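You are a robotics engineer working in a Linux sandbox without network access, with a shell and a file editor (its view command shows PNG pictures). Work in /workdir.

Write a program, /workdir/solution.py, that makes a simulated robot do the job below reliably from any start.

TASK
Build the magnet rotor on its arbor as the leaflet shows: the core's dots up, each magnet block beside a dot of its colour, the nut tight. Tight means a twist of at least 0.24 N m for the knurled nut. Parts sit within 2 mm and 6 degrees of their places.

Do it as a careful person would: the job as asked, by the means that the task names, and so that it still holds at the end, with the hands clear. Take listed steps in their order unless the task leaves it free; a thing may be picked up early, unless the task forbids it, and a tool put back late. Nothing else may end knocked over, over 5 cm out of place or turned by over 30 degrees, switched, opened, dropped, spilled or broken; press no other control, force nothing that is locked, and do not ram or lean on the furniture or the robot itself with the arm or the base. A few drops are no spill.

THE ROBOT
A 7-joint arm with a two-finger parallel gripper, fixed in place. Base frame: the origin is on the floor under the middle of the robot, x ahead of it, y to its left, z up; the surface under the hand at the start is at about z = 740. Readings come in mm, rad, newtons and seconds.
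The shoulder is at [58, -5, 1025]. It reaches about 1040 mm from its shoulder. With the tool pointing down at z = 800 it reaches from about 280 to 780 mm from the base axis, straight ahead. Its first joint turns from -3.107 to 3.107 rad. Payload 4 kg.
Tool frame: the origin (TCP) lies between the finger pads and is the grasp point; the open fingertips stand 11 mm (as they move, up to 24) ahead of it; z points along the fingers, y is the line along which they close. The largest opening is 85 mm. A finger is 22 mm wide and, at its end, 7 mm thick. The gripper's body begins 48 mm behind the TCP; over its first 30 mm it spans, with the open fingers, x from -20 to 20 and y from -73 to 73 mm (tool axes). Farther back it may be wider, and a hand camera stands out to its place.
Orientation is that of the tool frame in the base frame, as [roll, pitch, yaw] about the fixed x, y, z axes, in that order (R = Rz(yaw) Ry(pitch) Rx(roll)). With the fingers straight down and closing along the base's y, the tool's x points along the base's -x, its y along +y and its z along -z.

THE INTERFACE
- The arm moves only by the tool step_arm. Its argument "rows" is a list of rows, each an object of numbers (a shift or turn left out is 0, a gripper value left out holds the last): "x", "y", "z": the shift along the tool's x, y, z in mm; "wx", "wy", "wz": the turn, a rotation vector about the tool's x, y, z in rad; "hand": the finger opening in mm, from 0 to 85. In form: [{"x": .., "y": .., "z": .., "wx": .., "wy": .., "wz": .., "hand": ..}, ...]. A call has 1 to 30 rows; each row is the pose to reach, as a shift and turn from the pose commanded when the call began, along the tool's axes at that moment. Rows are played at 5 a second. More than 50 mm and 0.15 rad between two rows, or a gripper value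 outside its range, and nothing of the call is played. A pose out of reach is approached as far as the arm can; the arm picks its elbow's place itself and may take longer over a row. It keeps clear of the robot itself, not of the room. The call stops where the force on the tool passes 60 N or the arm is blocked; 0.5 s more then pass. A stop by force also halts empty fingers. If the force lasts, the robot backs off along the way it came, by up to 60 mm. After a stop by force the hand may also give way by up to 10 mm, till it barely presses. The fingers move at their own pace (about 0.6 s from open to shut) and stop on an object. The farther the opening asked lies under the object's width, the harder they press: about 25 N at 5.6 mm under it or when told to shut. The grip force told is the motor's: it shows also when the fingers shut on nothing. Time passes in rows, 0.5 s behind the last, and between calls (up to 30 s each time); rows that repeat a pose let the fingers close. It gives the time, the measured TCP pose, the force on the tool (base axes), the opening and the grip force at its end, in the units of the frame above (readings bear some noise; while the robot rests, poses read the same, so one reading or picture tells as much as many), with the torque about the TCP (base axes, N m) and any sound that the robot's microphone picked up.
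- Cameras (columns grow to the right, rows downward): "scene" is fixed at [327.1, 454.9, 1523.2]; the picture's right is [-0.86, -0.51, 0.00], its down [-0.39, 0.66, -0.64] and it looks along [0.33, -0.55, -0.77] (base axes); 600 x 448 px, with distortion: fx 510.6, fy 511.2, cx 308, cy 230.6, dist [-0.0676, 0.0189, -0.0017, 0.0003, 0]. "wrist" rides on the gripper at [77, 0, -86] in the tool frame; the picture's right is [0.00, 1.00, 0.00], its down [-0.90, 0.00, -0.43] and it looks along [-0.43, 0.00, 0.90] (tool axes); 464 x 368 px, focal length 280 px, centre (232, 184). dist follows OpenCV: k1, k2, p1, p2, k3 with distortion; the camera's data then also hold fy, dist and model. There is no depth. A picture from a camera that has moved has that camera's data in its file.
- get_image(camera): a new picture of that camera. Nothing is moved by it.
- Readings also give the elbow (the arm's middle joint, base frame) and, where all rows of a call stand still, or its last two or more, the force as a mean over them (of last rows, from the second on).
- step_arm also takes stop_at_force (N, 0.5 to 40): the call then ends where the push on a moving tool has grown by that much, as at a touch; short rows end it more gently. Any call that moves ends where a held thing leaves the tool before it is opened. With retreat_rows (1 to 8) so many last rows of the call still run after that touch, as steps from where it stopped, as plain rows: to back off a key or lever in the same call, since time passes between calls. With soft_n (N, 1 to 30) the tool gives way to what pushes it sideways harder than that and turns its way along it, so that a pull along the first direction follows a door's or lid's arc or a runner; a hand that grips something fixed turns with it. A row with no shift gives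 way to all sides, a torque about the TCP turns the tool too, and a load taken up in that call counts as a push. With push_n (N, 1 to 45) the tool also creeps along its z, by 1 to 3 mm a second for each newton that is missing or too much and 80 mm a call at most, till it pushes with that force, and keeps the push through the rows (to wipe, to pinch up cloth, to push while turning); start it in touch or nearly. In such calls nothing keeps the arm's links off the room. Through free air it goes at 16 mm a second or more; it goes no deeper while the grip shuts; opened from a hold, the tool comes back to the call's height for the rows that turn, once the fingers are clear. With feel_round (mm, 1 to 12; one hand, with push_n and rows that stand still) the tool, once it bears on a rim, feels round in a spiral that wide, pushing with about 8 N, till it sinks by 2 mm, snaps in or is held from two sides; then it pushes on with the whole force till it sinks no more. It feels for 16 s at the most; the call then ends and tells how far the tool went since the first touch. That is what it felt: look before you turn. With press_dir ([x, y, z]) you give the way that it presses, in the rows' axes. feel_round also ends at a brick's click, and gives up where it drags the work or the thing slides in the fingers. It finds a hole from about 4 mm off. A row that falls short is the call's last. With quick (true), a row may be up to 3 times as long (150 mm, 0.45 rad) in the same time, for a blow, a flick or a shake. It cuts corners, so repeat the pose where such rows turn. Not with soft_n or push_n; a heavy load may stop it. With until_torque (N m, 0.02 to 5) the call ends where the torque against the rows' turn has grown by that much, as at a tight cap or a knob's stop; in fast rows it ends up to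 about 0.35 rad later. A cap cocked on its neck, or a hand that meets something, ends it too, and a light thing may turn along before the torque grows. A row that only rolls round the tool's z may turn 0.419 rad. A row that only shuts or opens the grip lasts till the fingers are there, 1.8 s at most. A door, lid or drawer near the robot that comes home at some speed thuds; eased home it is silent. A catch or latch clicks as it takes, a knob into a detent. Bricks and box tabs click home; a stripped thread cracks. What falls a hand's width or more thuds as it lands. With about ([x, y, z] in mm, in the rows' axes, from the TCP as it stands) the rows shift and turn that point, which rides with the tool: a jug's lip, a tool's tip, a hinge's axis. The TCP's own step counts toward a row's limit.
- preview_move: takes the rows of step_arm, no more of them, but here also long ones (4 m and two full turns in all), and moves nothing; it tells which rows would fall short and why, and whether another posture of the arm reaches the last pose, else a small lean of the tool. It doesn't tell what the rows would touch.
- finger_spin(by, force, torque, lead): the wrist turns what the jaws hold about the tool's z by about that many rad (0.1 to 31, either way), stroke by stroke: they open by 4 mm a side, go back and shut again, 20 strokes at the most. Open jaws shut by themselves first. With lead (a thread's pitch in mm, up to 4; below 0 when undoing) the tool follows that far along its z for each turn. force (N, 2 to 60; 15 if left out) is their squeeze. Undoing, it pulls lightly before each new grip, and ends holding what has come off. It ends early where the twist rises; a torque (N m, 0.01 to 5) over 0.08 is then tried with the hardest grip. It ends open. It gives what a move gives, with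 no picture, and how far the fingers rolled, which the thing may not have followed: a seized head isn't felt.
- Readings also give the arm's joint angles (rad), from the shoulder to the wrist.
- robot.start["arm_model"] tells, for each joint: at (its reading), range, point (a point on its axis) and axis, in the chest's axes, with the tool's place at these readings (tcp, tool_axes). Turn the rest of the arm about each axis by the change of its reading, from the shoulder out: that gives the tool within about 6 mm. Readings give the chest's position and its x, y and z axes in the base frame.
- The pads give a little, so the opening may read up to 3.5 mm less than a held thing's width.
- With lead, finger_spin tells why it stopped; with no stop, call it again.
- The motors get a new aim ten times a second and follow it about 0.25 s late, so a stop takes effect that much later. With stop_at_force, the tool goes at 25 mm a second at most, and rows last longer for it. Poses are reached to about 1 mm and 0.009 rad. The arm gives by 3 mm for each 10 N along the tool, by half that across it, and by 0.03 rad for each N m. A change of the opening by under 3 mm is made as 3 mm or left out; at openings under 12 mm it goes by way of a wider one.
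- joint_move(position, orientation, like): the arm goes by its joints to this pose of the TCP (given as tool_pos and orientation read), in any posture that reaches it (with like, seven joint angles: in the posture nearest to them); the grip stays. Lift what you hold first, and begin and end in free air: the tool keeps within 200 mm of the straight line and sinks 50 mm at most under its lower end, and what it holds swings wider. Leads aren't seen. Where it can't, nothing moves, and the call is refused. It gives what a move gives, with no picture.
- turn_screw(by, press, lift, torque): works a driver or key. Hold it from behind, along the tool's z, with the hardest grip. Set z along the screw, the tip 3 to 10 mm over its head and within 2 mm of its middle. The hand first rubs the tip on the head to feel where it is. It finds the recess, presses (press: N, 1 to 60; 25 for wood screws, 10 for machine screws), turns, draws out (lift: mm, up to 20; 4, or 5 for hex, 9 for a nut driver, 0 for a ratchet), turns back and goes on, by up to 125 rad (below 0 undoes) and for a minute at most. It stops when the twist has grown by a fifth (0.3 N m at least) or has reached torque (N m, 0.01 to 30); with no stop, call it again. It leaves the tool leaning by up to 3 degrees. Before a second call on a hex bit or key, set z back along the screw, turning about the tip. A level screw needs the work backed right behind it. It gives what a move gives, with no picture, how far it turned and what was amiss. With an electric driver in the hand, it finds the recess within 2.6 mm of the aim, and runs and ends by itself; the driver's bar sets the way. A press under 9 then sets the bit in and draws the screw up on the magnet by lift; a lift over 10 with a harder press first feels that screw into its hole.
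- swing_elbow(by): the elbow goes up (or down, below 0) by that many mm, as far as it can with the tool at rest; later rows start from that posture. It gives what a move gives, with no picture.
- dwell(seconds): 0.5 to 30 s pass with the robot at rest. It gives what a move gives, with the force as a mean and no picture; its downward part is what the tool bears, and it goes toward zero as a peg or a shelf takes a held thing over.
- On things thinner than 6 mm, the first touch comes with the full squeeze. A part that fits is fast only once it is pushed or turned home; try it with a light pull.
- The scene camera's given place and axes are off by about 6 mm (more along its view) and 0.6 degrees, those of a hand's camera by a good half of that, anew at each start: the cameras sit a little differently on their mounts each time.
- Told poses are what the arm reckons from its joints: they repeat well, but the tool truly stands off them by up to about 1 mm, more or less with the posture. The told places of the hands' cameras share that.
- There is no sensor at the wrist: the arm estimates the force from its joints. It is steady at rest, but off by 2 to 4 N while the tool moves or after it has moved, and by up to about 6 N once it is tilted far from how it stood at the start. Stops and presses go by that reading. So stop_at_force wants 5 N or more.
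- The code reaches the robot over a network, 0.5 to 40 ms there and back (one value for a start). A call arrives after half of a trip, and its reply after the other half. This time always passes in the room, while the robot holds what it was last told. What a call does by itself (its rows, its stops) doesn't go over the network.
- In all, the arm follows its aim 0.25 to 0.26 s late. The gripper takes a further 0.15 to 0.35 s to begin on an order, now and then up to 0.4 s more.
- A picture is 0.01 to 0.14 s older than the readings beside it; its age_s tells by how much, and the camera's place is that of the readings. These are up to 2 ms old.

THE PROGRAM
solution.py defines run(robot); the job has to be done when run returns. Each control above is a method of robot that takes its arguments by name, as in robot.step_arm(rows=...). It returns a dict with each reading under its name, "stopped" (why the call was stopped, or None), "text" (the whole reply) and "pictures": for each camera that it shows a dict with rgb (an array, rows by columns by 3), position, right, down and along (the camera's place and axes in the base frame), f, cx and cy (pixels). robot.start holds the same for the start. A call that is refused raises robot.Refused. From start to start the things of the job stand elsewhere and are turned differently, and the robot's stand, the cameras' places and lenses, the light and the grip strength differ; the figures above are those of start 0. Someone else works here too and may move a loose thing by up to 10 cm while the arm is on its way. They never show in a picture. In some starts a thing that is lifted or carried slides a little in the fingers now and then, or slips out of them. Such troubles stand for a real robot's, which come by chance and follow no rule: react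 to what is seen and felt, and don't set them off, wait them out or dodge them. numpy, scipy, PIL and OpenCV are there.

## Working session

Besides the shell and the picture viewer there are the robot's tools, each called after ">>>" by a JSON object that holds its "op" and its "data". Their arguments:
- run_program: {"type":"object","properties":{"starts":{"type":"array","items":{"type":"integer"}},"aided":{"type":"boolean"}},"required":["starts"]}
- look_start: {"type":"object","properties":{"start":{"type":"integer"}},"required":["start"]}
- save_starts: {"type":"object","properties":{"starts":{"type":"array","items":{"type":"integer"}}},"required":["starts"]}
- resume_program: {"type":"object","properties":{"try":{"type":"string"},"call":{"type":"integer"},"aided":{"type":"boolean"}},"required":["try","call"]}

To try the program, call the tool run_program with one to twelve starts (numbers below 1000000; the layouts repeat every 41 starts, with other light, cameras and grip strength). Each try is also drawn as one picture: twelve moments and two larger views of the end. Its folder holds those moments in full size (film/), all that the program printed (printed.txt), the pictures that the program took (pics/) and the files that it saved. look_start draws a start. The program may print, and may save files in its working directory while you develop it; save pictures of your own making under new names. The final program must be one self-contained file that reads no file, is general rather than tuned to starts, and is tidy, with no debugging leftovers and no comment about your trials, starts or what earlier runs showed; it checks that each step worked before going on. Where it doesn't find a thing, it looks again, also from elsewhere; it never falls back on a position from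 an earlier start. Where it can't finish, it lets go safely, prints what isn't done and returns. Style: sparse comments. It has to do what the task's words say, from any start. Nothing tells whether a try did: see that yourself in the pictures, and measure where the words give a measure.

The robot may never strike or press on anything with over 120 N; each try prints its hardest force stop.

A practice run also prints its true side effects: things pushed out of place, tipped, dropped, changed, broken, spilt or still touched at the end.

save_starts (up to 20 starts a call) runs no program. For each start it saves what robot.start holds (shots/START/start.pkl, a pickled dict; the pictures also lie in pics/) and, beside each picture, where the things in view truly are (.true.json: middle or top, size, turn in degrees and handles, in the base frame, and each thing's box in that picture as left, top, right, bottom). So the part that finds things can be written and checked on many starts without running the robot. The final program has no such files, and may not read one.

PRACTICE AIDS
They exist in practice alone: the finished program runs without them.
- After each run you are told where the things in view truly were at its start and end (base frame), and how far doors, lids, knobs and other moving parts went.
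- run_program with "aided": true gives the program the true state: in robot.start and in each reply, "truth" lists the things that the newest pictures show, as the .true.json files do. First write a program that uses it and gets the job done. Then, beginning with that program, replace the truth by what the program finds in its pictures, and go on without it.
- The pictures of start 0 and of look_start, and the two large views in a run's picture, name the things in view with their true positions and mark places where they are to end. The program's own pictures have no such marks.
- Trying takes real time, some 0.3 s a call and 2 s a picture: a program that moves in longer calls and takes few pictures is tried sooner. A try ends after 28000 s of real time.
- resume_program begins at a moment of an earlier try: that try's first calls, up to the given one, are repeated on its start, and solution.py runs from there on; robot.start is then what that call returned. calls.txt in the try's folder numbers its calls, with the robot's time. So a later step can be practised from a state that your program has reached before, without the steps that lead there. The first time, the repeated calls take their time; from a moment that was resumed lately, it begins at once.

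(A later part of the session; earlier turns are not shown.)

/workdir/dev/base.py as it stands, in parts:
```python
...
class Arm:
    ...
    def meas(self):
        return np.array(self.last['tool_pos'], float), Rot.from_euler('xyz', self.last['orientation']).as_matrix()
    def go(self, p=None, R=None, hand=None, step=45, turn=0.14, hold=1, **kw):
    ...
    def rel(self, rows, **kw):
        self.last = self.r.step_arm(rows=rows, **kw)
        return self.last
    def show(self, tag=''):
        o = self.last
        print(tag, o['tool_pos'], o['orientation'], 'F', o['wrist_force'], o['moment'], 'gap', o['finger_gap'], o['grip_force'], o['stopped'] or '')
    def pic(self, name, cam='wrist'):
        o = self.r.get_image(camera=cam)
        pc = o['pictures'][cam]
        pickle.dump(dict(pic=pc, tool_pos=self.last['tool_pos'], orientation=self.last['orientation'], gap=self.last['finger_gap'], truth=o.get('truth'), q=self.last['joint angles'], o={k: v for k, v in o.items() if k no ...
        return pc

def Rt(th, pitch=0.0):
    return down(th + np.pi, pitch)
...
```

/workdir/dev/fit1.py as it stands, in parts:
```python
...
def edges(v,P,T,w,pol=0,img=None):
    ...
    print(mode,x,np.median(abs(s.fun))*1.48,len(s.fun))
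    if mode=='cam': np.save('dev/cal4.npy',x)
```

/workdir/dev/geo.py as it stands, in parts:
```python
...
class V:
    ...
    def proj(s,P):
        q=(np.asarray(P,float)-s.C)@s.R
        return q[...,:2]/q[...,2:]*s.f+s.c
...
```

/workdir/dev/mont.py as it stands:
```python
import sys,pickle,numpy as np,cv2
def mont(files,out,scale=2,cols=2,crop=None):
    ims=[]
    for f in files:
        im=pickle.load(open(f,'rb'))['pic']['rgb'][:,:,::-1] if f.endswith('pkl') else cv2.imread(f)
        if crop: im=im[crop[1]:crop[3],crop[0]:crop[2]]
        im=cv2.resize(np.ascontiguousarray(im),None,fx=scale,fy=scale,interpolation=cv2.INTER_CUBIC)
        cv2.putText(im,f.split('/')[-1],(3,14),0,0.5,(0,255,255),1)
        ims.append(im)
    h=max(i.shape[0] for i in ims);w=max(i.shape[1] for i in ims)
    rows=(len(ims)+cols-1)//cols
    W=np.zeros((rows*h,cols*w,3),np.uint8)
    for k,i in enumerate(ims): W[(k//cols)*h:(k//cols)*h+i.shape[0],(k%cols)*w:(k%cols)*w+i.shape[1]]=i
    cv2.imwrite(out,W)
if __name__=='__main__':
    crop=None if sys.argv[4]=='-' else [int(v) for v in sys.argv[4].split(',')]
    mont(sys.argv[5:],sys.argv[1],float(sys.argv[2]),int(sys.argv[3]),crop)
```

View /workdir/pics/a.png

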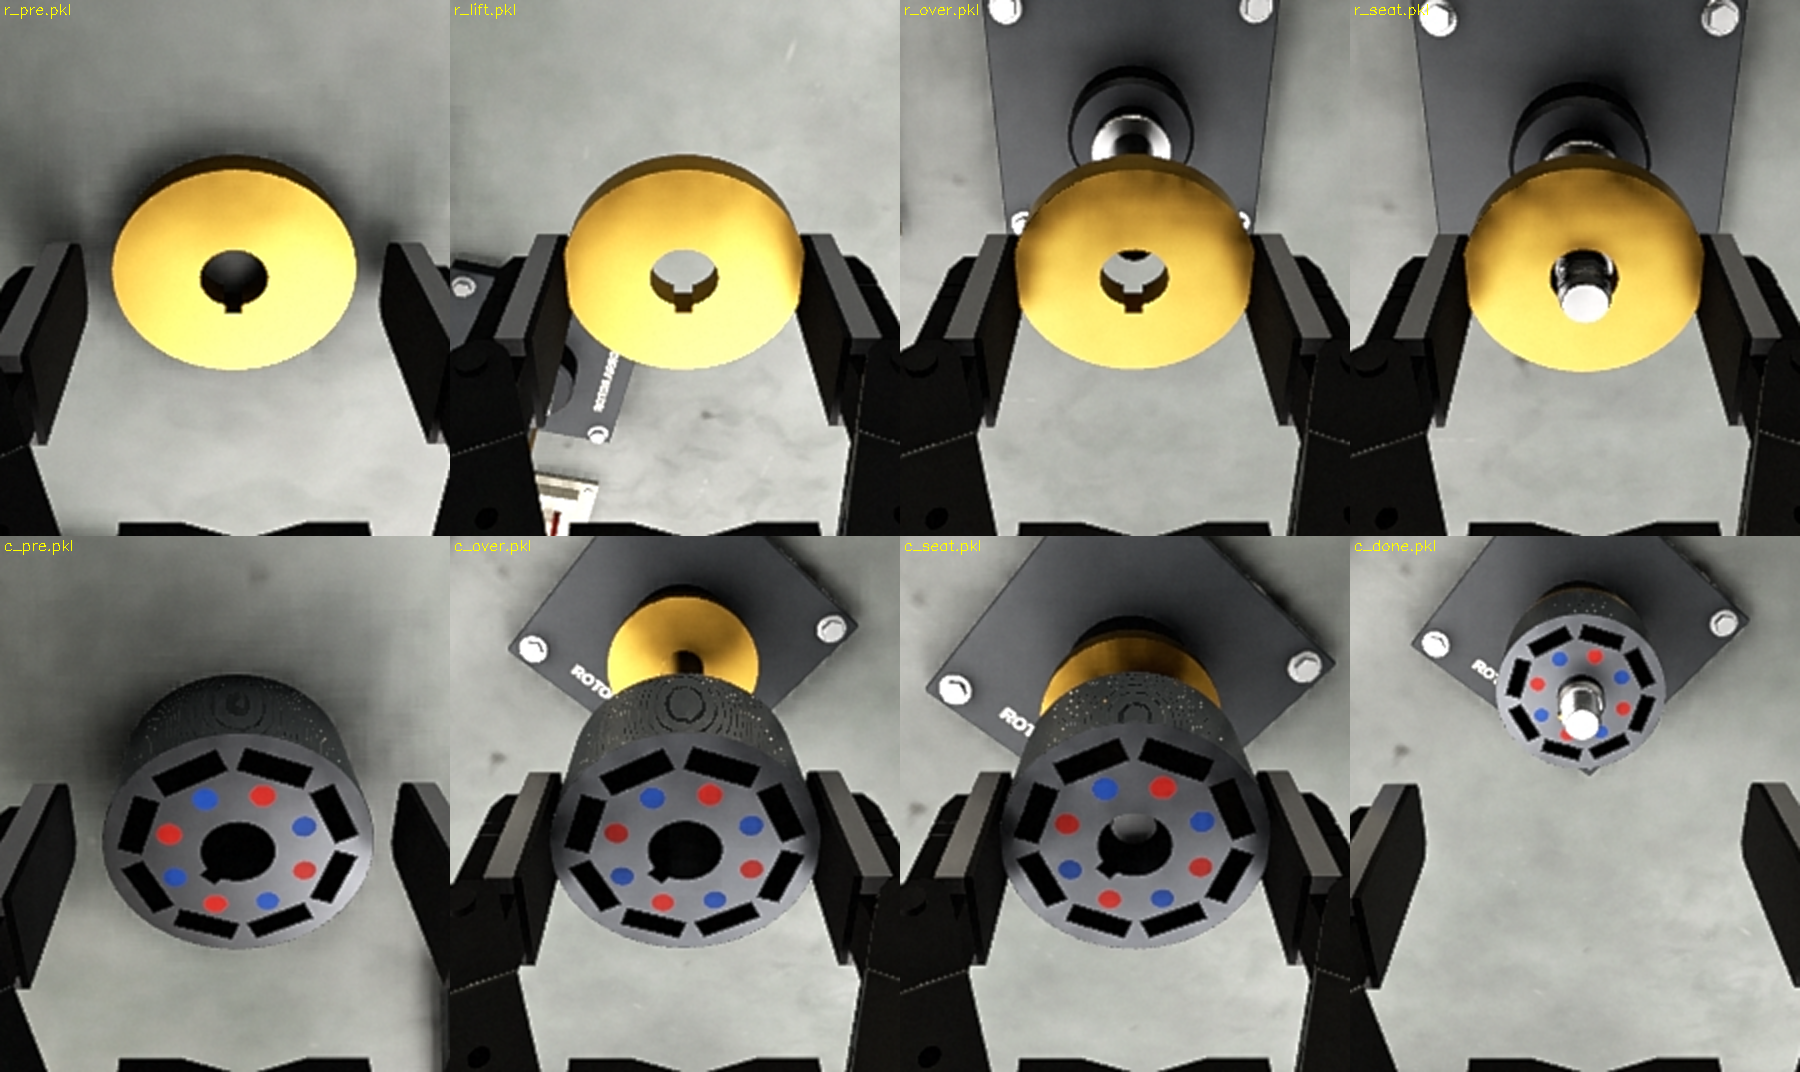

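View /workdir/pics/b.png

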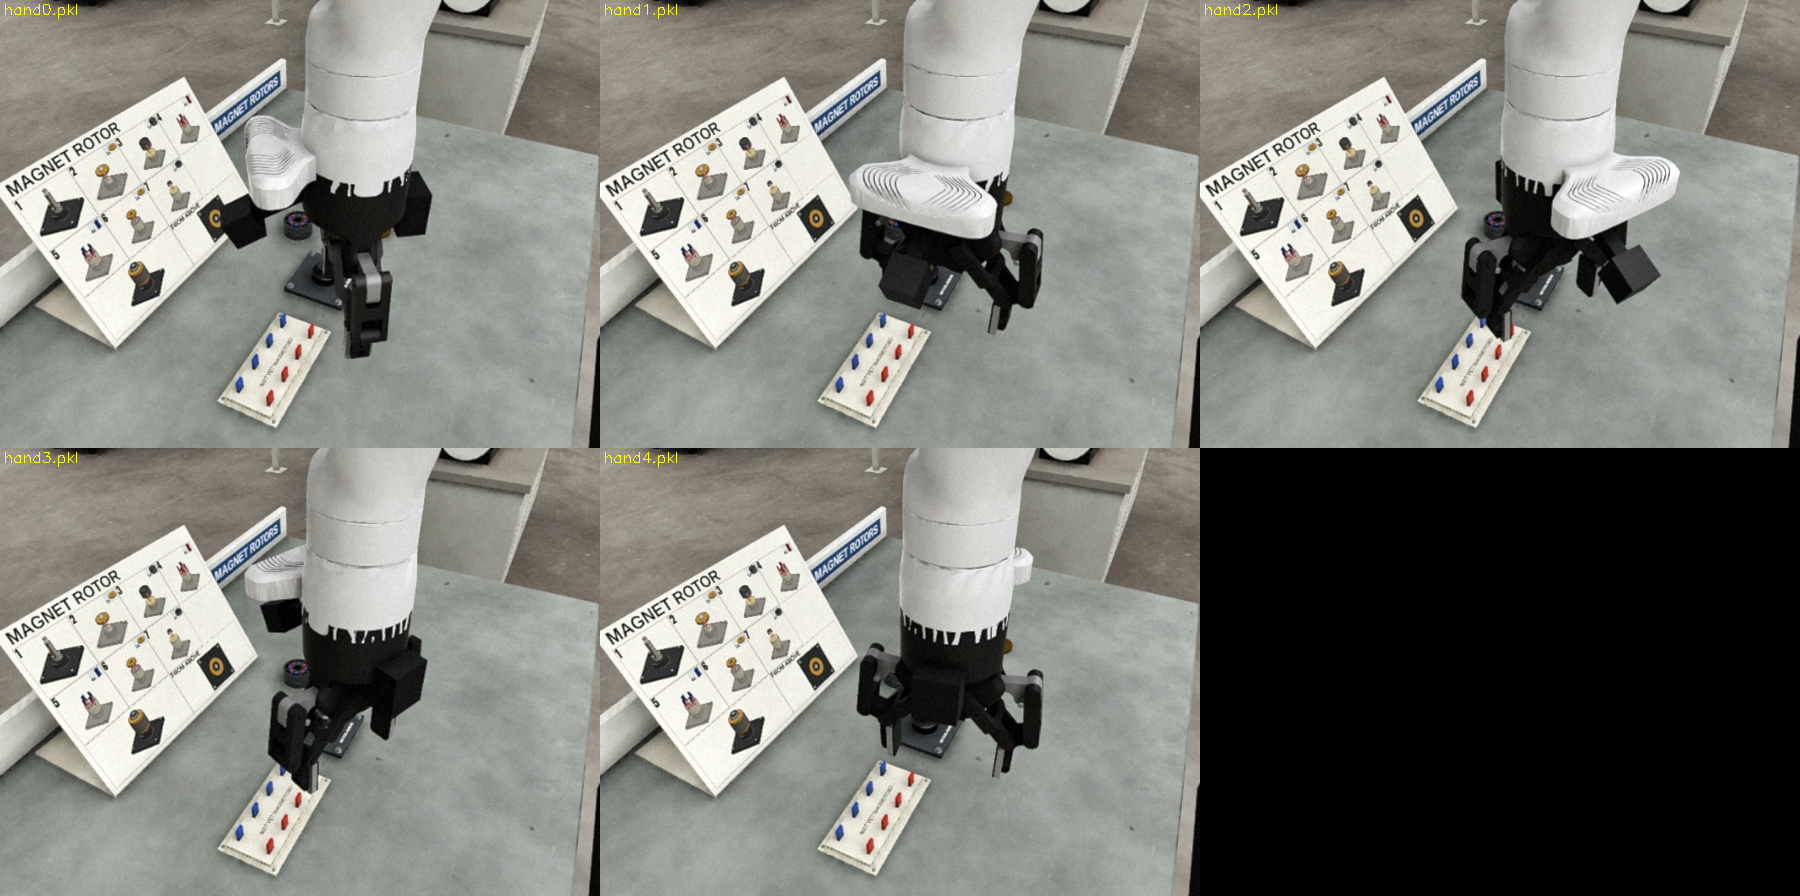

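```bash
cd /workdir; cat > dev/fit2.py <<'E'
import sys; sys.path.insert(0,'dev')
from geo import *
from fit1 import edges
cal=np.load('dev/cal4.npy')[:7]
def circle(c,r,n,sgn=1,a0=0,a1=2*np.pi):
    a=np.linspace(a0,a1,n,endpoint=False); d=np.c_[np.cos(a),np.sin(a),0*a]
    return np.array(c)+r*d, sgn*np.c_[-np.sin(a),np.cos(a),0*a]
def rect(c,hx,hy,ang,nx,ny):
    P=[];T=[]
    for s in(1,-1):
        for t in np.linspace(-hy+.9,hy-.9,ny): P.append([s*hx,t,0]);T.append([0,s,0])
        for t in np.linspace(-hx+.9,hx-.9,nx): P.append([t,s*hy,0]);T.append([-s,0,0])
    R=Rot.from_rotvec([0,0,ang]).as_matrix()
    return (np.array(P)+c)@R.T,np.array(T)@R.T
def core(g):
    rs,hx,hy,rd,dd,rb,kw,kr=g
    out=[]
    for k in range(8):
        a=np.pi/8+k*np.pi/4
        out.append(rect([rs,0,0],hx,hy,a,3,8)+('g',))
        out.append(circle([rd*np.cos(a),rd*np.sin(a),0],dd,10,-1)+('r' if k%2==0 else 'b',))
    out.append(circle([0,0,0],rb,24,1,.45,2*np.pi-.3)+('g',))
    out.append((np.array([[8.6,kw,0],[9.,kw,0],[8.6,-kw,0],[9.,-kw,0],[kr,-1,0],[kr,0,0],[kr,1,0]]),np.array([[-1,0,0],[-1,0,0],[1,0,0],[1,0,0],[0,1,0],[0,1,0],[0,1,0.]]),'g'))
    return out
for n,p0 in (('c_pre',[747.9,-105.6,769.3,39]),('c_above',[747.9,-105.6,769.3,39]),('c_done',[641.1,0.3,817,181])):
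    v=V(f'runs/007_start4/{n}.pkl').cal(cal); f=v.rgb.astype(np.float32)
    ch={'g':v.g,'r':f[...,0]-f[...,2],'b':f[...,2]-f[...,0]}
    x=np.r_[p0[:3],0,0,np.radians(p0[3]),22.3,2.7,7.2,15.4,2.7,7.8,2.2,10]
    def world(x):
        R=Rot.from_rotvec([x[3],x[4],0]).as_matrix()@Rot.from_rotvec([0,0,x[5]]).as_matrix()
        return [(P@R.T+x[:3],T@R.T,c) for P,T,c in core(x[6:])]
    for w in(4,3,2,1.5,1.5):
        obs=[edges(v,P,T,w,-1,ch[c]) for P,T,c in world(x)]
        def res(x): return np.concatenate([((v.proj(P)-o[0])*o[1]).sum(1)[o[2]] for (P,T,c),o in zip(world(x),obs)]+[[(x[2]-p0[2])*30]])
        s=least_squares(res,x,loss='cauchy',f_scale=w/5); x=s.x
    print(n,x[:3],np.degrees(x[3:6]),x[6:],np.median(abs(s.fun))*1.48,len(s.fun))
def ring(g,cam):
    ro,rb,kw,kr,h=g
    a=np.arctan2(cam[1],cam[0])
    return [circle([0,0,0],ro,20,-1,a+2.,a+4.28)+('y',),circle([0,0,0],ro,20,-1,a-1,a+1)+('g',),circle([0,0,-h],ro,20,-1,a-1,a+1)+('y',),circle([0,0,0],rb,24,1,.45,2*np.pi-.3)+('y',),
      (np.array([[8.6,kw,0],[9.,kw,0],[8.6,-kw,0],[9.,-kw,0],[kr,-1,0],[kr,0,0],[kr,1,0]]),np.array([[-1,0,0],[-1,0,0],[1,0,0],[1,0,0],[0,1,0],[0,1,0],[0,1,0.]]),'g')]
for n,p0 in (('r_pre',[605,-177.6,747.3,105]),('r_above',[605,-177.6,747.3,105])):
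    v=V(f'runs/007_start4/{n}.pkl').cal(cal); f=v.rgb.astype(np.float32)
    ch={'g':v.g,'y':f[...,0]-f[...,2]}
    x=np.r_[p0[:3],0,0,np.radians(p0[3]),28,7.8,2.2,10,8]
    def world(x):
        R=Rot.from_rotvec([x[3],x[4],0]).as_matrix()@Rot.from_rotvec([0,0,x[5]]).as_matrix()
        return [(P@R.T+x[:3],T@R.T,c) for P,T,c in ring(x[6:],Rot.from_rotvec([0,0,-np.radians(p0[3])]).apply(v.C-p0[:3]))]
    for w in(4,3,2,1.5,1.5):
        obs=[edges(v,P,T,w,-1,ch[c]) for P,T,c in world(x)]
        def res(x): return np.concatenate([((v.proj(P)-o[0])*o[1]).sum(1)[o[2]] for (P,T,c),o in zip(world(x),obs)]+[[(x[2]-p0[2])*30]])
        s=least_squares(res,x,loss='cauchy',f_scale=w/5); x=s.x
    print(n,x[:3],np.degrees(x[3:6]),x[6:],np.median(abs(s.fun))*1.48,len(s.fun))
E
sed -i 's/^names=/names=/' dev/fit1.py; python3 dev/fit2.py
```

```text
c_pre [ 747.647 -105.224  769.3  ] [-0.15  -0.08  38.768] [22.171  2.658  7.156 15.382  2.522  7.998  2.084 10.109] 0.12315171877664426 288
c_above [ 747.955 -105.217  769.3  ] [-0.105 -0.116 38.78 ] [22.161  2.575  7.081 15.366  2.465  7.91   2.05  10.029] 0.09368528127003528 288
c_done [640.846   0.128 817.   ] [  0.246  -0.117 180.69 ] [22.132  2.571  7.054 15.385  2.4    8.074  2.313 10.352] 0.08931037585943258 277
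r_pre [ 604.861 -177.607  747.3  ] [  0.458  -0.279 104.805] [27.982  7.57   1.962  9.956  7.116] 0.1714120934893525 90
r_above [ 605.086 -177.613  747.3  ] [  1.009   0.48  105.039] [28.045  7.485  1.761  9.89   1.066] 0.11580675904889375 92
```

```bash
cd /workdir; tail -2 runs/007_start4/calls.txt; cat > dev/ex5.py <<'E'
def run(robot):
    a = Arm(robot)
    a.rel([{'z': -1.5}])
    A = np.array([640, 0, 740.])
    d = np.radians
    def settle(p, R, tol=0.3):
        a.go(p + [0, 0, 2.5], R)
        for k in range(6):
            a.go(p, R)
            if np.linalg.norm((a.meas()[0] - p)[:2]) < tol: break
            a.go(p + [0, 0, 2.5], R)
    def slot(ang): return A + 22.2 * np.array([np.cos(d(ang + .7)), np.sin(d(ang + .7)), 0])
    # grip B: across the width
    M = np.array([605, 132.3, 774.])
    a.go(M + [0, 0, 120], Rt(0), hand=26); a.go(M + [0, 0, 40], Rt(0)); a.pic('m_above')
    settle(M + [0, 0, 14], Rt(0)); a.pic('m_pre'); a.show('pre')
    a.rel([{'hand': 0}]); a.show('grip'); a.pic('m_grip')
    a.go(M + [0, 0, 50], step=10); a.show('lift'); a.pic('m_lift')
    a.go(M + [0, 0, 130]); 
    S = slot(22.5); th = d(23.2)
    a.go(S + [0, 0, 160], Rt(th)); a.pic('m_over')
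    R = Rt(th)
    for dx, dy, dth in [(0, 0, 0), (.6, 0, 0), (-.6, 0, 0), (0, .6, 0), (0, -.6, 0), (0, 0, 3), (0, 1.2, 0), (0, -1.2, 0), (1.2, 0, 0), (-1.2, 0, 0), (0, 0, 0)]:
        settle(S + R @ [dx, dy, 0] + [0, 0, 126], Rt(th + d(dth))); e = R.T @ (a.meas()[0] - S)
        if (dx, dy, dth) == (0, 0, 0): a.pic(f'm_hover{a.last["t"]}')
        a.rel([{'z': 2 * k} for k in range(1, 9)], stop_at_force=6); a.show(f'try {dx} {dy} {dth} {e[:2].round(1)} -> {(R.T @ (a.meas()[0] - S))[:2].round(1)}')
        a.go(a.meas()[0] * [1, 1, 0] + [0, 0, 868], step=8)
    settle(S + [0, 0, 126], R)
    a.rel([{'z': 2 * k} for k in range(1, 12)], stop_at_force=6); a.show('in'); a.pic('m_in')
    a.rel([{'hand': 22}]); a.pic('m_rel')
    a.go(S + [0, 0, 160]); a.pic('m_done')
    # grip A: across the thickness
    M = np.array([605, 177.3, 774.])
    a.go(M + [0, 0, 120], Rt(d(90)), hand=20); a.go(M + [0, 0, 40]); a.pic('n_above')
    settle(M + [0, 0, 14], Rt(d(90))); a.pic('n_pre'); a.show('pre')
    a.rel([{'hand': 0}]); a.show('grip'); a.pic('n_grip')
    a.go(M + [0, 0, 50], step=10); a.show('lift'); a.pic('n_lift')
    a.go(M + [0, 0, 130]); 
    S = slot(112.5); th = d(23.2)
    a.go(S + [0, 0, 160], Rt(th)); a.pic('n_over')
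    for dx, dy, dth in [(0, 0, 0), (.6, 0, 0), (-.6, 0, 0), (0, .6, 0), (0, -.6, 0), (0, 0, 3), (0, 1.2, 0), (0, -1.2, 0), (1.2, 0, 0), (-1.2, 0, 0), (0, 0, 0)]:
        settle(S + R @ [dx, dy, 0] + [0, 0, 126], Rt(th + d(dth))); e = R.T @ (a.meas()[0] - S)
        if (dx, dy, dth) == (0, 0, 0): a.pic(f'n_hover{a.last["t"]}')
        a.rel([{'z': 2 * k} for k in range(1, 9)], stop_at_force=6); a.show(f'try {dx} {dy} {dth} {e[:2].round(1)} -> {(R.T @ (a.meas()[0] - S))[:2].round(1)}')
        a.go(a.meas()[0] * [1, 1, 0] + [0, 0, 868], step=8)
    settle(S + [0, 0, 126], R)
    a.rel([{'z': 2 * k} for k in range(1, 10)], stop_at_force=6); a.show('in'); a.pic('n_in')
    a.rel([{'hand': 12}]); a.pic('n_rel'); a.show('rel')
    a.go(S + [0, 0, 160]); a.pic('n_done')
E
cat dev/base.py dev/ex5.py > solution.py
```

```text
130 195.0 s step_arm
131 195.0 s get_image
```

>>> {"op": "resume_program", "data": {"try": "runs/007_start4", "call": 131, "aided": true}}

```text
start 4: the program ran to its end; ended at 427 s after 236 calls; force stops 0; side effects: none; picture: runs/008_start4/film.png
truly, at the start (base frame, mm): rotor core middle [747.0, -106.0, 755.0], turned 39.0 degrees; end ring middle [597.0, -301.0, 744.0], turned -104.0 degrees; end ring middle [604.0, -178.0, 744.0], turned 105.0 degrees; magnet block middle [605.0, 267.0, 759.0], turned 0.0 degrees; magnet block middle [655.0, 267.0, 759.0], turned 0.0 degrees; magnet block middle [605.0, 222.0, 759.0], turned 0.0 degrees; magnet block middle [655.0, 222.0, 759.0], turned 0.0 degrees; magnet block middle [605.0, 177.0, 759.0], turned 0.0 degrees; magnet block middle [655.0, 177.0, 759.0], turned 0.0 degrees; magnet block middle [605.0, 132.0, 759.0], turned 0.0 degrees; magnet block middle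 [655.0, 132.0, 759.0], turned 0.0 degrees; knurled nut middle [744.0, -344.0, 746.0], turned 126.0 degrees
truly, at the end (base frame, mm): rotor core middle [640.0, 0.0, 803.0], turned -178.0 degrees; end ring middle [597.0, -301.0, 744.0], turned -104.0 degrees; end ring middle [640.0, 0.0, 784.0], turned -180.0 degrees; magnet block middle [605.0, 267.0, 759.0], turned 0.0 degrees; magnet block middle [655.0, 267.0, 759.0], turned 0.0 degrees; magnet block middle [605.0, 222.0, 759.0], turned 0.0 degrees; magnet block middle [655.0, 222.0, 759.0], turned 0.0 degrees; magnet block middle [621.0, 15.0, 825.0], turned -67.0 degrees; magnet block middle [655.0, 177.0, 759.0], turned 0.0 degrees; magnet block middle [656.0, 7.0, 829.0], turned 24.0 degrees; magnet block middle [655.0, 132.0, 759.0], turned 0.0 degrees; knurled nut middle [744.0, -344.0, 746.0], turned 126.0 degrees; leaflet middle [961.0, 73.0, 873.0], turned -93.0 degrees
 pose now lies on the row's line, as far along as the tool got
try -0.6 0 0 [-0.6 -0.3] -> [-0.8 -0.1] [630.5, 20.2, 849.9] [3.142, -0.001, 0.4] F [1.5, -0.4, 1.8] [-0.02, 0.27, -0.05] gap 4.8 38.6 
try 0 0.6 0 [-0.  -0.1] -> [0.5 0.2] [631.8, 20.4, 861.0] [3.137, 0.002, 0.398] F [-1.0, 0.5, 1.4] [-0.17, -0.06, 0.07] gap 4.8 38.6 stopped in row 7: the force on the tool changed by as much as was asked; the commanded pose now lies on the row's line, as far along as the tool got
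try 0 -0.6 0 [ 0.1 -0.5] -> [-0.2 -0.4] [630.9, 20.7, 849.4] [-3.138, -0.007, 0.406] F [1.2, 0.0, -0.3] [-0.13, 0.18, 0.04] gap 4.8 39.1 
try 0 0 3 [0.4 0.7] -> [1.2 0.9] [632.7, 20.0, 863.0] [3.14, -0.005, 0.454] F [1.0, -0.8, 1.5] [0.04, 0.33, 0.0] gap 4.8 39.1 stopped in row 7: the force on the tool changed by as much as was asked; the commanded pose now lies on the row's line, as far along as the tool got
try 0 1.2 0 [0.1 1. ] -> [-0.   0.7] [631.5, 19.8, 862.2] [-3.133, 0.004, 0.41] F [-1.1, -0.9, 1.3] [0.01, -0.05, 0.03] gap 4.8 38.6 stopped in row 5: the force on the tool changed by as much as was asked; the commanded pose now lies on the row's line, as far along as the tool got
try 0 -1.2 0 [-0.1 -1.1] -> [ 0.2 -0.7] [631.2, 21.1, 862.6] [3.14, -0.005, 0.401] F [-0.8, 0.5, 1.0] [-0.12, 0.01, 0.01] gap 4.8 38.5 stopped in row 6: the force on the tool changed by as much as was asked; the commanded pose now lies on the row's line, as far along as the tool got
try 1.2 0 0 [ 0.9 -0. ] -> [1.5 0.2] [632.7, 20.8, 863.0] [3.14, -0.005, 0.401] F [-1.0, -1.0, 0.5] [0.04, 0.06, 0.04] gap 4.8 39.1 stopped in row 5: the force on the tool changed by as much as was asked; the commanded pose now lies on the row's line, as far along as the tool got
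try -1.2 0 0 [-0.5 -0.2] -> [-0.8  0.1] [630.6, 20.0, 852.5] [-3.135, 0.004, 0.41] F [1.1, -1.9, 1.8] [0.13, 0.25, 0.11] gap 4.8 38.9 
try 0 0 0 [0.3 0. ] -> [0.8 0.3] [632.1, 20.4, 863.0] [3.14, 0.003, 0.41] F [1.2, -0.3, 1.0] [-0.18, 0.36, -0.07] gap 4.8 39.1 stopped in row 5: the force on the tool changed by as much as was asked; the commanded pose now lies on the row's line, as far along as the tool got
in [631.7, 20.6, 863.2] [-3.142, -0.002, 0.405] F [0.1, -1.7, 1.7] [0.13, 0.2, -0.08] gap 4.8 39.4 stopped in row 5: the force on the tool changed by as much as was asked; the commanded pose now lies on the row's line, as far along as the tool got
rel [631.7, 20.6, 863.2] [-3.142, -0.002, 0.405] F [0.3, -1.6, 1.1] [0.1, 0.18, -0.1] gap 12.0 0.0
```

```bash
cd /workdir; d=$(ls -d runs/* | tail -1); echo $d; grep -v STOP $d/printed.txt | head -56 | cut -c1-170; ls $d
```

```text
runs/008_start4
pre [605.0, 132.5, 788.2] [3.139, 0.005, 0.002] F [1.3, -0.4, 0.4] [-0.11, 0.35, 0.17] gap 26.5 0.0 
grip [605.0, 132.5, 788.3] [3.139, 0.005, 0.002] F [1.3, -0.4, 0.4] [-0.09, 0.34, 0.17] gap 14.0 41.4 
lift [605.1, 132.8, 824.0] [3.139, 0.004, 0.002] F [-0.4, -0.7, -0.3] [0.02, 0.09, 0.11] gap 14.0 41.8 
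try 0 0 0 [0.2 0.1] -> [-0.  0.] [660.4, 8.7, 850.0] [3.141, 0.002, 0.403] F [-0.4, -1.9, 0.6] [0.21, -0.04, 0.06] gap 14.0 42.0 
try 0.6 0 0 [0.8 0.2] -> [0.3 0.2] [660.8, 8.7, 861.5] [-3.136, -0.003, 0.403] F [-0.8, 1.4, 1.0] [-0.37, -0.05, -0.01] gap 14.0 41.8 stopped in row 6: the force on the t
try -0.6 0 0 [-0.3  0. ] -> [-0.3 -0.3] [660.0, 8.9, 849.9] [3.138, 0.005, 0.403] F [-0.4, 0.3, 0.3] [-0.02, -0.02, 0.01] gap 14.0 41.8 
try 0 0.6 0 [-0.2  0.7] -> [-0.5  0.4] [660.1, 8.2, 850.4] [-3.136, 0.005, 0.403] F [2.0, -0.4, -0.1] [-0.09, 0.24, 0.11] gap 14.0 42.1 
try 0 -0.6 0 [-0.1 -0.5] -> [-0.4 -0.1] [660.0, 8.7, 849.9] [3.138, -0.002, 0.412] F [0.1, 0.5, 1.7] [-0.18, 0.07, 0.07] gap 14.0 41.4 
try 0 0 3 [-0.1  0.1] -> [-0.2  0.1] [660.2, 8.6, 861.4] [3.138, -0.002, 0.461] F [-1.6, -0.4, 1.2] [-0.15, -0.01, 0.0] gap 14.0 41.9 stopped in row 6: the force on the t
try 0 1.2 0 [0.2 1.1] -> [0.  0.7] [660.7, 8.1, 861.2] [-3.136, -0.002, 0.405] F [-1.6, 0.5, 0.5] [-0.15, -0.01, 0.31] gap 14.0 41.7 stopped in row 5: the force on the to
try 0 -1.2 0 [ 0.2 -1.2] -> [ 0.1 -0.3] [660.4, 9.1, 860.7] [3.138, 0.009, 0.405] F [-1.5, 0.5, 1.1] [-0.05, -0.07, -0.07] gap 14.0 42.0 stopped in row 6: the force on th
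try 1.2 0 0 [1.1 0.2] -> [1.6 0.2] [662.0, 9.2, 862.0] [-3.136, 0.009, 0.405] F [-0.9, -1.5, -0.2] [-0.01, -0.07, 0.0] gap 14.0 41.2 stopped in row 6: the force on the to
try -1.2 0 0 [-1.2 -0.2] -> [-1.3 -0.3] [659.1, 8.5, 850.3] [3.138, -0.005, 0.405] F [1.7, 0.0, 2.0] [0.1, -0.25, 0.04] gap 14.0 41.8 
try 0 0 0 [-0.1  0.2] -> [-0.6  0. ] [659.9, 8.5, 861.7] [3.14, 0.001, 0.405] F [-1.2, -1.0, 0.2] [-0.04, 0.07, 0.05] gap 14.0 41.8 stopped in row 6: the force on the too
in [660.9, 8.6, 861.9] [3.14, 0.0, 0.405] F [-0.3, 0.5, 2.0] [-0.13, 0.08, 0.0] gap 14.0 41.7 stopped in row 6: the force on the tool changed by as much as was asked; the
pre [604.9, 177.2, 787.6] [3.14, 0.002, 1.576] F [-0.4, -1.7, 0.7] [0.12, 0.12, -0.03] gap 18.8 0.1 
grip [604.9, 177.1, 787.5] [3.14, 0.002, 1.576] F [-0.2, -1.9, 0.8] [0.15, 0.15, -0.02] gap 4.8 39.4 
lift [604.7, 178.0, 824.0] [3.14, 0.002, 1.576] F [1.2, -0.7, 0.3] [0.08, 0.23, -0.01] gap 4.8 39.1 
try 0 0 0 [-0.1  0.1] -> [0.1 0.2] [631.4, 20.3, 850.6] [-3.136, 0.002, 0.412] F [-0.1, -0.8, 0.6] [-0.07, 0.04, 0.11] gap 4.8 39.1 
try 0.6 0 0 [ 0.6 -0.2] -> [ 1.2 -0. ] [632.4, 20.9, 861.5] [3.14, -0.002, 0.408] F [-1.0, -1.7, 2.6] [0.16, -0.34, 0.07] gap 4.8 39.6 stopped in row 5: the force on the 
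try -0.6 0 0 [-0.6 -0.3] -> [-0.8 -0.1] [630.5, 20.2, 849.9] [3.142, -0.001, 0.4] F [1.5, -0.4, 1.8] [-0.02, 0.27, -0.05] gap 4.8 38.6 
try 0 0.6 0 [-0.  -0.1] -> [0.5 0.2] [631.8, 20.4, 861.0] [3.137, 0.002, 0.398] F [-1.0, 0.5, 1.4] [-0.17, -0.06, 0.07] gap 4.8 38.6 stopped in row 7: the force on the to
try 0 -0.6 0 [ 0.1 -0.5] -> [-0.2 -0.4] [630.9, 20.7, 849.4] [-3.138, -0.007, 0.406] F [1.2, 0.0, -0.3] [-0.13, 0.18, 0.04] gap 4.8 39.1 
try 0 0 3 [0.4 0.7] -> [1.2 0.9] [632.7, 20.0, 863.0] [3.14, -0.005, 0.454] F [1.0, -0.8, 1.5] [0.04, 0.33, 0.0] gap 4.8 39.1 stopped in row 7: the force on the tool chan
try 0 1.2 0 [0.1 1. ] -> [-0.   0.7] [631.5, 19.8, 862.2] [-3.133, 0.004, 0.41] F [-1.1, -0.9, 1.3] [0.01, -0.05, 0.03] gap 4.8 38.6 stopped in row 5: the force on the to
try 0 -1.2 0 [-0.1 -1.1] -> [ 0.2 -0.7] [631.2, 21.1, 862.6] [3.14, -0.005, 0.401] F [-0.8, 0.5, 1.0] [-0.12, 0.01, 0.01] gap 4.8 38.5 stopped in row 6: the force on the 
try 1.2 0 0 [ 0.9 -0. ] -> [1.5 0.2] [632.7, 20.8, 863.0] [3.14, -0.005, 0.401] F [-1.0, -1.0, 0.5] [0.04, 0.06, 0.04] gap 4.8 39.1 stopped in row 5: the force on the too
try -1.2 0 0 [-0.5 -0.2] -> [-0.8  0.1] [630.6, 20.0, 852.5] [-3.135, 0.004, 0.41] F [1.1, -1.9, 1.8] [0.13, 0.25, 0.11] gap 4.8 38.9 
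try 0 0 0 [0.3 0. ] -> [0.8 0.3] [632.1, 20.4, 863.0] [3.14, 0.003, 0.41] F [1.2, -0.3, 1.0] [-0.18, 0.36, -0.07] gap 4.8 39.1 stopped in row 5: the force on the tool cha
in [631.7, 20.6, 863.2] [-3.142, -0.002, 0.405] F [0.1, -1.7, 1.7] [0.13, 0.2, -0.08] gap 4.8 39.4 stopped in row 5: the force on the tool changed by as much as was asked
rel [631.7, 20.6, 863.2] [-3.142, -0.002, 0.405] F [0.3, -1.6, 1.1] [0.1, 0.18, -0.1] gap 12.0 0.0 
calls.txt
film
film.png
m_above.pkl
m_done.pkl
m_grip.pkl
m_hover211.5.pkl
m_hover291.1.pkl
m_in.pkl
m_lift.pkl
m_over.pkl
m_pre.pkl
m_rel.pkl
n_above.pkl
n_done.pkl
n_grip.pkl
n_hover322.7.pkl
n_hover415.0.pkl
n_in.pkl
n_lift.pkl
n_over.pkl
n_pre.pkl
n_rel.pkl
pics
printed.txt
solution.py
```

```bash
cd /workdir/runs/008_start4; python3 ../../dev/mont.py /workdir/pics/a.png 3 5 175,135,295,305 m_pre.pkl m_grip.pkl m_hover211.5.pkl m_hover291.1.pkl m_rel.pkl n_pre.pkl n_grip.pkl n_hover322.7.pkl n_hover415.0.pkl n_rel.pkl
```

```text
(no output)
```

View /workdir/pics/a.png

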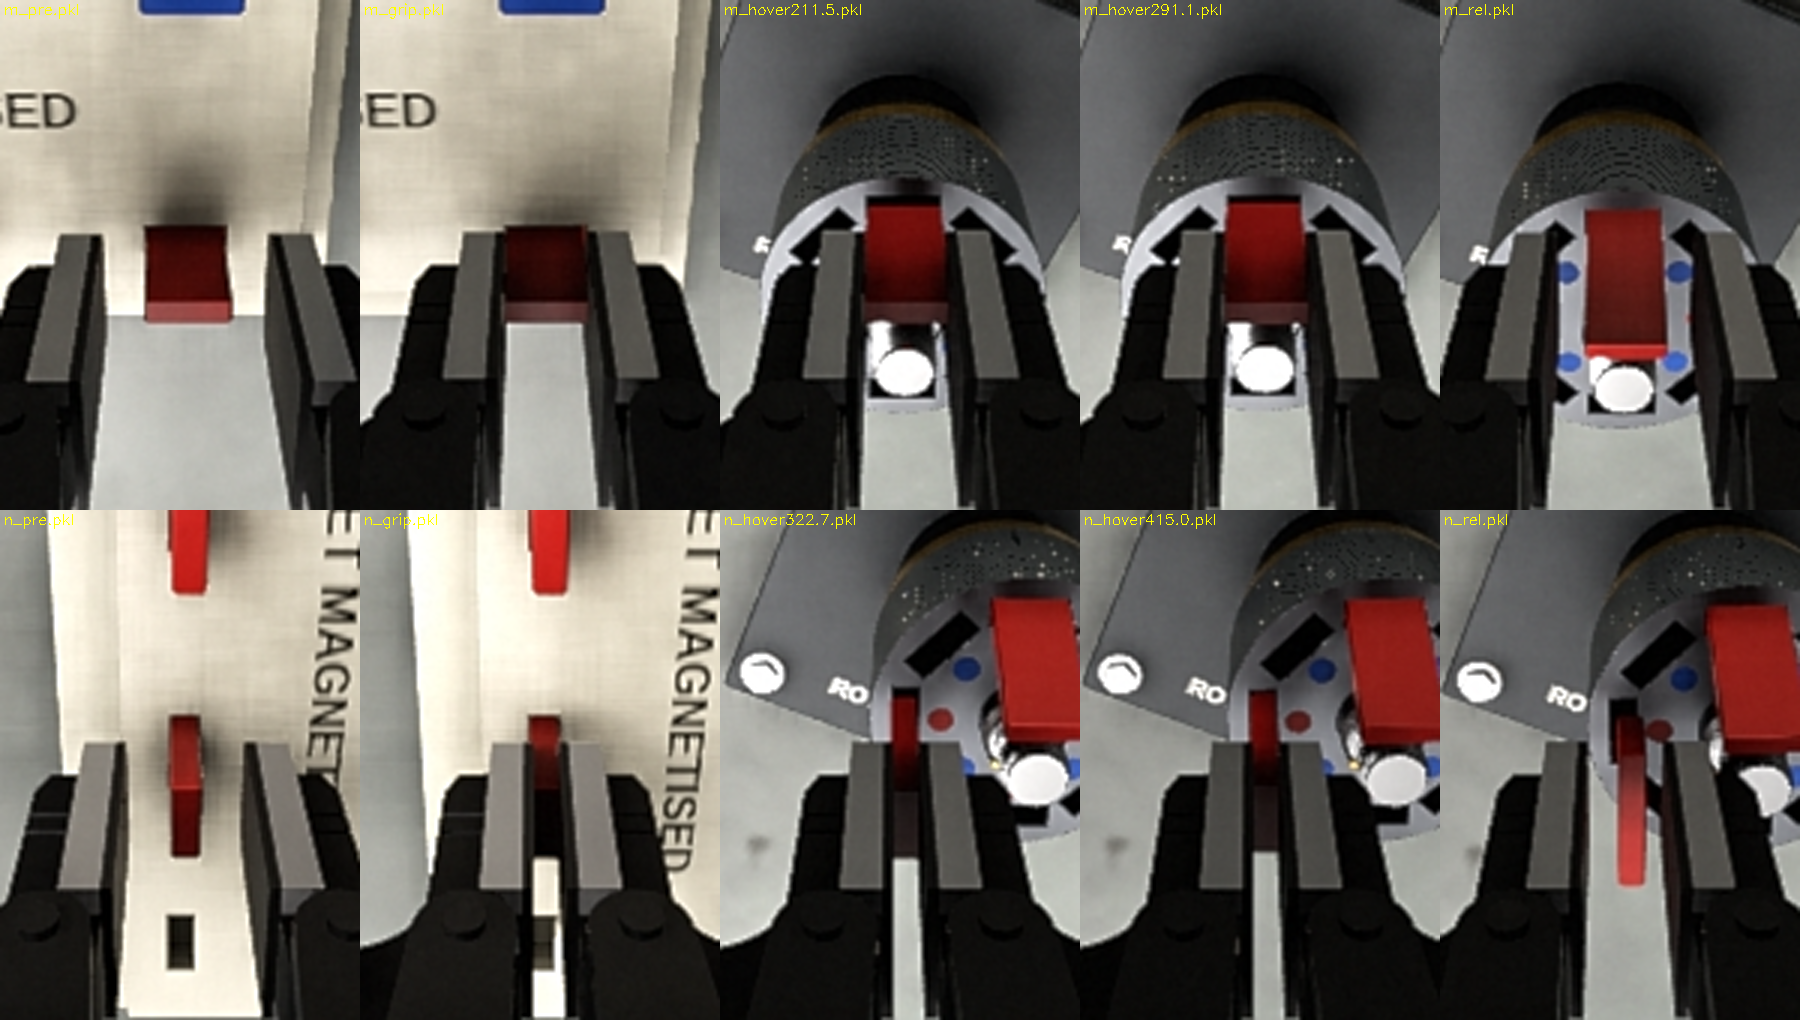

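```bash
cd /workdir; cat > dev/ex6.py <<'E'
def run(robot):
    a = Arm(robot)
    a.rel([{'z': -1.5}])
    A = np.array([640, 0, 740.])
    d = np.radians
    def settle(p, R, tol=0.3):
        a.go(p + [0, 0, 2.5], R)
        for k in range(6):
            a.go(p, R)
            if np.linalg.norm((a.meas()[0] - p)[:2]) < tol: break
            a.go(p + [0, 0, 2.5], R)
    def slot(ang): return A + 22.2 * np.array([np.cos(d(ang + .7)), np.sin(d(ang + .7)), 0])
    for k, (M, ang) in enumerate((([605, 132.3, 774.], 22.5), ([655, 132.3, 774.], -22.5), ([655, 177.3, 774.], 67.5))):
        M = np.array(M)
        a.go(M + [0, 0, 120], Rt(0), hand=26); a.go(M + [0, 0, 40], Rt(0))
        settle(M + [0, 0, 15], Rt(0))
        a.rel([{'hand': 0}]); a.pic(f'm{k}_grip')
        a.go(M + [0, 0, 50], step=10)
        a.go(M + [0, 0, 130])
        S = slot(ang); R = Rt(d(ang + .7))
        a.go(S + [0, 0, 160], R); a.pic(f'm{k}_over')
        a.go(S + [0, 0, 145], R); a.pic(f'm{k}_over2')
        settle(S + [0, 0, 126] - R[:, 0] * 0.2, R); a.pic(f'm{k}_hover')
        a.rel([{'z': 2 * k} for k in range(1, 12)], stop_at_force=14); a.show('in'); a.pic(f'm{k}_in')
        a.rel([{'hand': 22}]); a.pic(f'm{k}_rel')
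        a.go(S + [0, 0, 150]); a.pic(f'm{k}_done')
    th0 = d(76)
    a.go([597, -301, 900], Rt(th0), hand=70); a.pic('r_far')
    a.go([597, -301, 762], step=20, stop_at_force=10); a.pic('r_pre')
    a.rel([{'hand': 0}]); a.pic('r_grip')
    a.go([597, -301, 900])
    a.go(A + [0, 0, 140], Rt(0)); a.pic('r_over')
    settle(A + [0, 0, 125], Rt(0))
    a.rel([{'z': 3 * k} for k in range(1, 12)], stop_at_force=12); a.show('seat'); a.pic('r_seat')
    a.rel([{'hand': 70}])
    a.go(A + [0, 0, 160]); a.pic('r_done')
    N = np.array([744, -344, 746.]); th = d(-26.7); R = Rt(th, 0.28)
    a.go(N - R[:, 2] * 150, R, hand=50); a.pic('n_far')
    a.go(N - R[:, 2] * 60, R); a.pic('n_above')
    a.go(N - R[:, 2] * 21.5, R, step=10, stop_at_force=10); a.show('nut down'); a.pic('n_pre')
    a.rel([{'hand': 0}]); a.show('grip'); a.pic('n_grip')
    a.go(N - R[:, 2] * 21.5 + [-20, 10, 60]); a.pic('n_lift')
    N2 = np.array([600, -200, 746.])
    a.go(N2 - R[:, 2] * 21.5 + [0, 0, 30]); a.go(N2 - R[:, 2] * 21.5 - [0, 0, 2], step=3, stop_at_force=7); a.show('set')
    a.rel([{'hand': 50}]); a.go(N2 + [0, 0, 60], Rt(0)); a.pic('n2_above')
    settle(N2 + [0, 0, 19], Rt(0)); a.pic('n2_pre')
    a.rel([{'hand': 0}]); a.show('grip'); a.pic('n2_grip')
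    a.go(N2 + [0, 0, 160]); a.pic('n2_lift')
    a.go(A + [0, 0, 150]); a.pic('n2_over')
    settle(A + [0, 0, 128], Rt(0)); a.pic('n2_hover')
    a.rel([{'z': 1.5 * k} for k in range(1, 8)], stop_at_force=7); a.show('on'); a.pic('n2_on')
    for k in range(4):
        a.last = robot.finger_spin(by=25, force=15, torque=0.4, lead=1.25); print(a.last['text'].split('\n')[-1], {k: v for k, v in a.last.items() if k not in ('text', 'truth', 'pictures', 'joint angles', 'elbow', 'chest axes', 'chest position')}); a.pic(f'n2_spin{k}')
        print([t for t in a.last['truth'] if 'nut' in t['name']])
    a.go(A + [0, 0, 170]); a.pic('n2_done')
E
cat dev/base.py dev/ex6.py > solution.py
```

```text
(no output)
```

>>> {"op": "resume_program", "data": {"try": "runs/007_start4", "call": 131, "aided": true}}

```text
start 4: the program ran to its end; ended at 545 s after 170 calls; force stops 0; side effects: none; picture: runs/009_start4/film.png
truly, at the start (base frame, mm): rotor core middle [747.0, -106.0, 755.0], turned 39.0 degrees; end ring middle [597.0, -301.0, 744.0], turned -104.0 degrees; end ring middle [604.0, -178.0, 744.0], turned 105.0 degrees; magnet block middle [605.0, 267.0, 759.0], turned 0.0 degrees; magnet block middle [655.0, 267.0, 759.0], turned 0.0 degrees; magnet block middle [605.0, 222.0, 759.0], turned 0.0 degrees; magnet block middle [655.0, 222.0, 759.0], turned 0.0 degrees; magnet block middle [605.0, 177.0, 759.0], turned 0.0 degrees; magnet block middle [655.0, 177.0, 759.0], turned 0.0 degrees; magnet block middle [605.0, 132.0, 759.0], turned 0.0 degrees; magnet block middle [655.0, 132.0, 759.0], turned 0.0 degrees; knurled nut middle [744.0, -344.0, 746.0], turned 126.0 degrees
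truly, at the end (base frame, mm): rotor core middle [640.0, 0.0, 803.0], turned -179.0 degrees; end ring middle [640.0, 0.0, 822.0], turned 180.0 degrees; end ring middle [640.0, 0.0, 784.0], turned 179.0 degrees; magnet block middle [605.0, 267.0, 759.0], turned 0.0 degrees; magnet block middle [655.0, 267.0, 759.0], turned 0.0 degrees; magnet block middle [605.0, 222.0, 759.0], turned 0.0 degrees; magnet block middle [655.0, 222.0, 759.0], turned 0.0 degrees; magnet block middle [605.0, 177.0, 759.0], turned 0.0 degrees; knurled nut middle [640.0, 0.0, 832.0], turned 110.0 degrees; leaflet middle [961.0, 73.0, 873.0], turned -93.0 degrees
the row's line, as far along as the tool got
nut down [738.0, -341.3, 767.1] [-3.142, -0.281, -0.466] F [0.3, 0.0, 1.1] [-0.09, 0.12, 0.02] gap 50.5 0.1 
grip [738.0, -341.4, 767.3] [-3.142, -0.282, -0.466] F [-0.1, 0.1, 1.1] [-0.14, 0.08, 0.01] gap 31.2 41.6 
set [595.6, -197.5, 767.2] [-3.142, -0.276, -0.466] F [-0.8, 1.2, 5.3] [-0.21, 0.13, -0.02] gap 31.2 42.2 
grip [600.4, -199.6, 767.4] [-3.14, 0.003, 0.0] F [0.2, -2.5, 1.7] [0.38, 0.11, 0.04] gap 31.5 42.1 
on [639.3, -0.3, 861.1] [3.14, -0.003, -0.002] F [-3.5, -0.7, 6.3] [-0.15, 0.38, 0.11] gap 31.5 42.0 
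strokes: 6 {'stopped': None, 't': 415.2, 'tool_pos': [639.8, -0.4, 859.1], 'orientation': [3.141, 0.002, 2.966], 'wrist_force': [-0.8, -1.3, -0.3], 'mean force': [-0.86, -1.42, -0.81], 'moment': [0.15, -0.1, -0.05], 'finger_gap': 47.2, 'grip_force': 0.1, 'fingers rolled': 15.882, 'strokes': 6}
[{'name': 'knurled nut', 'centre': [640.0, 0.0, 836.0], 'size': [31.0, 31.0, 12.0], 'yaw': -68.0, 'tilt': 0, 'foot_top_z': [830.0, 842.0]}]
strokes: 5 {'stopped': None, 't': 475.7, 'tool_pos': [640.2, -0.0, 857.1], 'orientation': [-3.128, 0.0, 2.969], 'wrist_force': [-0.8, -0.4, 0.9], 'mean force': [-0.78, -0.46, 0.9], 'moment': [-0.13, -0.02, 0.07], 'finger_gap': 47.2, 'grip_force': 0.0, 'fingers rolled': 12.566, 'strokes': 5}
[{'name': 'knurled nut', 'centre': [640.0, 0.0, 834.0], 'size': [31.0, 31.0, 12.0], 'yaw': -69.0, 'tilt': 0, 'foot_top_z': [828.0, 840.0]}]
stopped: the twist at the wrist rose to the torque asked for {'stopped': 'the twist at the wrist rose to the torque asked for', 't': 530.7, 'tool_pos': [639.8, -0.5, 855.5], 'orientation': [3.137, -0.011, -2.234], 'wrist_force': [0.6, -0.4, 0.8], 'mean force': [0.62, -0.43, 0.93], 'moment': [-0.11, -0.01, -0.06], 'finger_gap': 47.2, 'grip_force': 0.1, 'fingers rolled': 8.744, 'strokes': 5}
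[{'name': 'knurled nut', 'centre': [640.0, 0.0, 832.0], 'size': [31.0, 31.0, 12.0], 'yaw': 112.0, 'tilt': 0, 'foot_top_z': [826.0, 838.0]}]
stopped: the twist at the wrist rose to the torque asked for {'stopped': 'the twist at the wrist rose to the torque asked for', 't': 542.7, 'tool_pos': [640.0, -0.4, 855.6], 'orientation': [3.136, -0.01, -2.276], 'wrist_force': [1.0, -1.3, 1.6], 'mean force': [0.99, -1.28, 1.5], 'moment': [0.05, 0.43, -0.12], 'finger_gap': 47.2, 'grip_force': 0.0, 'fingers rolled': 0.017, 'strokes': 2}
[{'name': 'knurled nut', 'centre': [640.0, 0.0, 832.0], 'size': [31.0, 31.0, 12.0], 'yaw': 110.0, 'tilt': 0, 'foot_top_z': [826.0, 838.0]}]
```

```bash
cd /workdir; d=$(ls -d runs/* | tail -1); echo $d; grep -v STOP $d/printed.txt | head -14 | cut -c1-170; cd $d;  python3 ../../dev/mont.py /workdir/pics/a.png 2.1 6 160,110,305,305 m0_over.pkl m1_over2.pkl m2_hover.pkl m2_in.pkl m2_done.pkl r_over.pkl r_done.pkl n_above.pkl n_grip.pkl n2_above.pkl n2_pre.pkl n2_lift.pkl n2_over.pkl n2_hover.pkl n2_on.pkl n2_spin0.pkl n2_spin3.pkl n2_done.pkl
```

```text
runs/009_start4
in [660.1, 8.6, 846.3] [3.14, 0.002, 0.407] F [-0.8, -0.1, 1.4] [0.0, -0.06, 0.0] gap 14.0 41.6 
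in [660.4, -8.3, 846.6] [-3.135, -0.002, -0.385] F [-0.2, -0.3, 1.3] [-0.06, 0.05, 0.09] gap 14.0 41.8 
in [648.6, 20.5, 844.2] [3.14, -0.003, 1.19] F [1.3, -0.2, 0.3] [-0.12, 0.21, 0.05] gap 14.0 42.2 
seat [639.7, -0.2, 839.8] [-3.138, 0.0, -0.004] F [-3.0, -0.5, 1.7] [-0.03, -0.36, 0.11] gap 54.8 41.5 stopped in row 11: the force on the tool changed by as much as was 
nut down [738.0, -341.3, 767.1] [-3.142, -0.281, -0.466] F [0.3, 0.0, 1.1] [-0.09, 0.12, 0.02] gap 50.5 0.1 
grip [738.0, -341.4, 767.3] [-3.142, -0.282, -0.466] F [-0.1, 0.1, 1.1] [-0.14, 0.08, 0.01] gap 31.2 41.6 
set [595.6, -197.5, 767.2] [-3.142, -0.276, -0.466] F [-0.8, 1.2, 5.3] [-0.21, 0.13, -0.02] gap 31.2 42.2 
grip [600.4, -199.6, 767.4] [-3.14, 0.003, 0.0] F [0.2, -2.5, 1.7] [0.38, 0.11, 0.04] gap 31.5 42.1 
on [639.3, -0.3, 861.1] [3.14, -0.003, -0.002] F [-3.5, -0.7, 6.3] [-0.15, 0.38, 0.11] gap 31.5 42.0 
strokes: 6 {'stopped': None, 't': 415.2, 'tool_pos': [639.8, -0.4, 859.1], 'orientation': [3.141, 0.002, 2.966], 'wrist_force': [-0.8, -1.3, -0.3], 'mean force': [-0.86, 
[{'name': 'knurled nut', 'centre': [640.0, 0.0, 836.0], 'size': [31.0, 31.0, 12.0], 'yaw': -68.0, 'tilt': 0, 'foot_top_z': [830.0, 842.0]}]
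strokes: 5 {'stopped': None, 't': 475.7, 'tool_pos': [640.2, -0.0, 857.1], 'orientation': [-3.128, 0.0, 2.969], 'wrist_force': [-0.8, -0.4, 0.9], 'mean force': [-0.78, -0
[{'name': 'knurled nut', 'centre': [640.0, 0.0, 834.0], 'size': [31.0, 31.0, 12.0], 'yaw': -69.0, 'tilt': 0, 'foot_top_z': [828.0, 840.0]}]
stopped: the twist at the wrist rose to the torque asked for {'stopped': 'the twist at the wrist rose to the torque asked for', 't': 530.7, 'tool_pos': [639.8, -0.5, 855.
```

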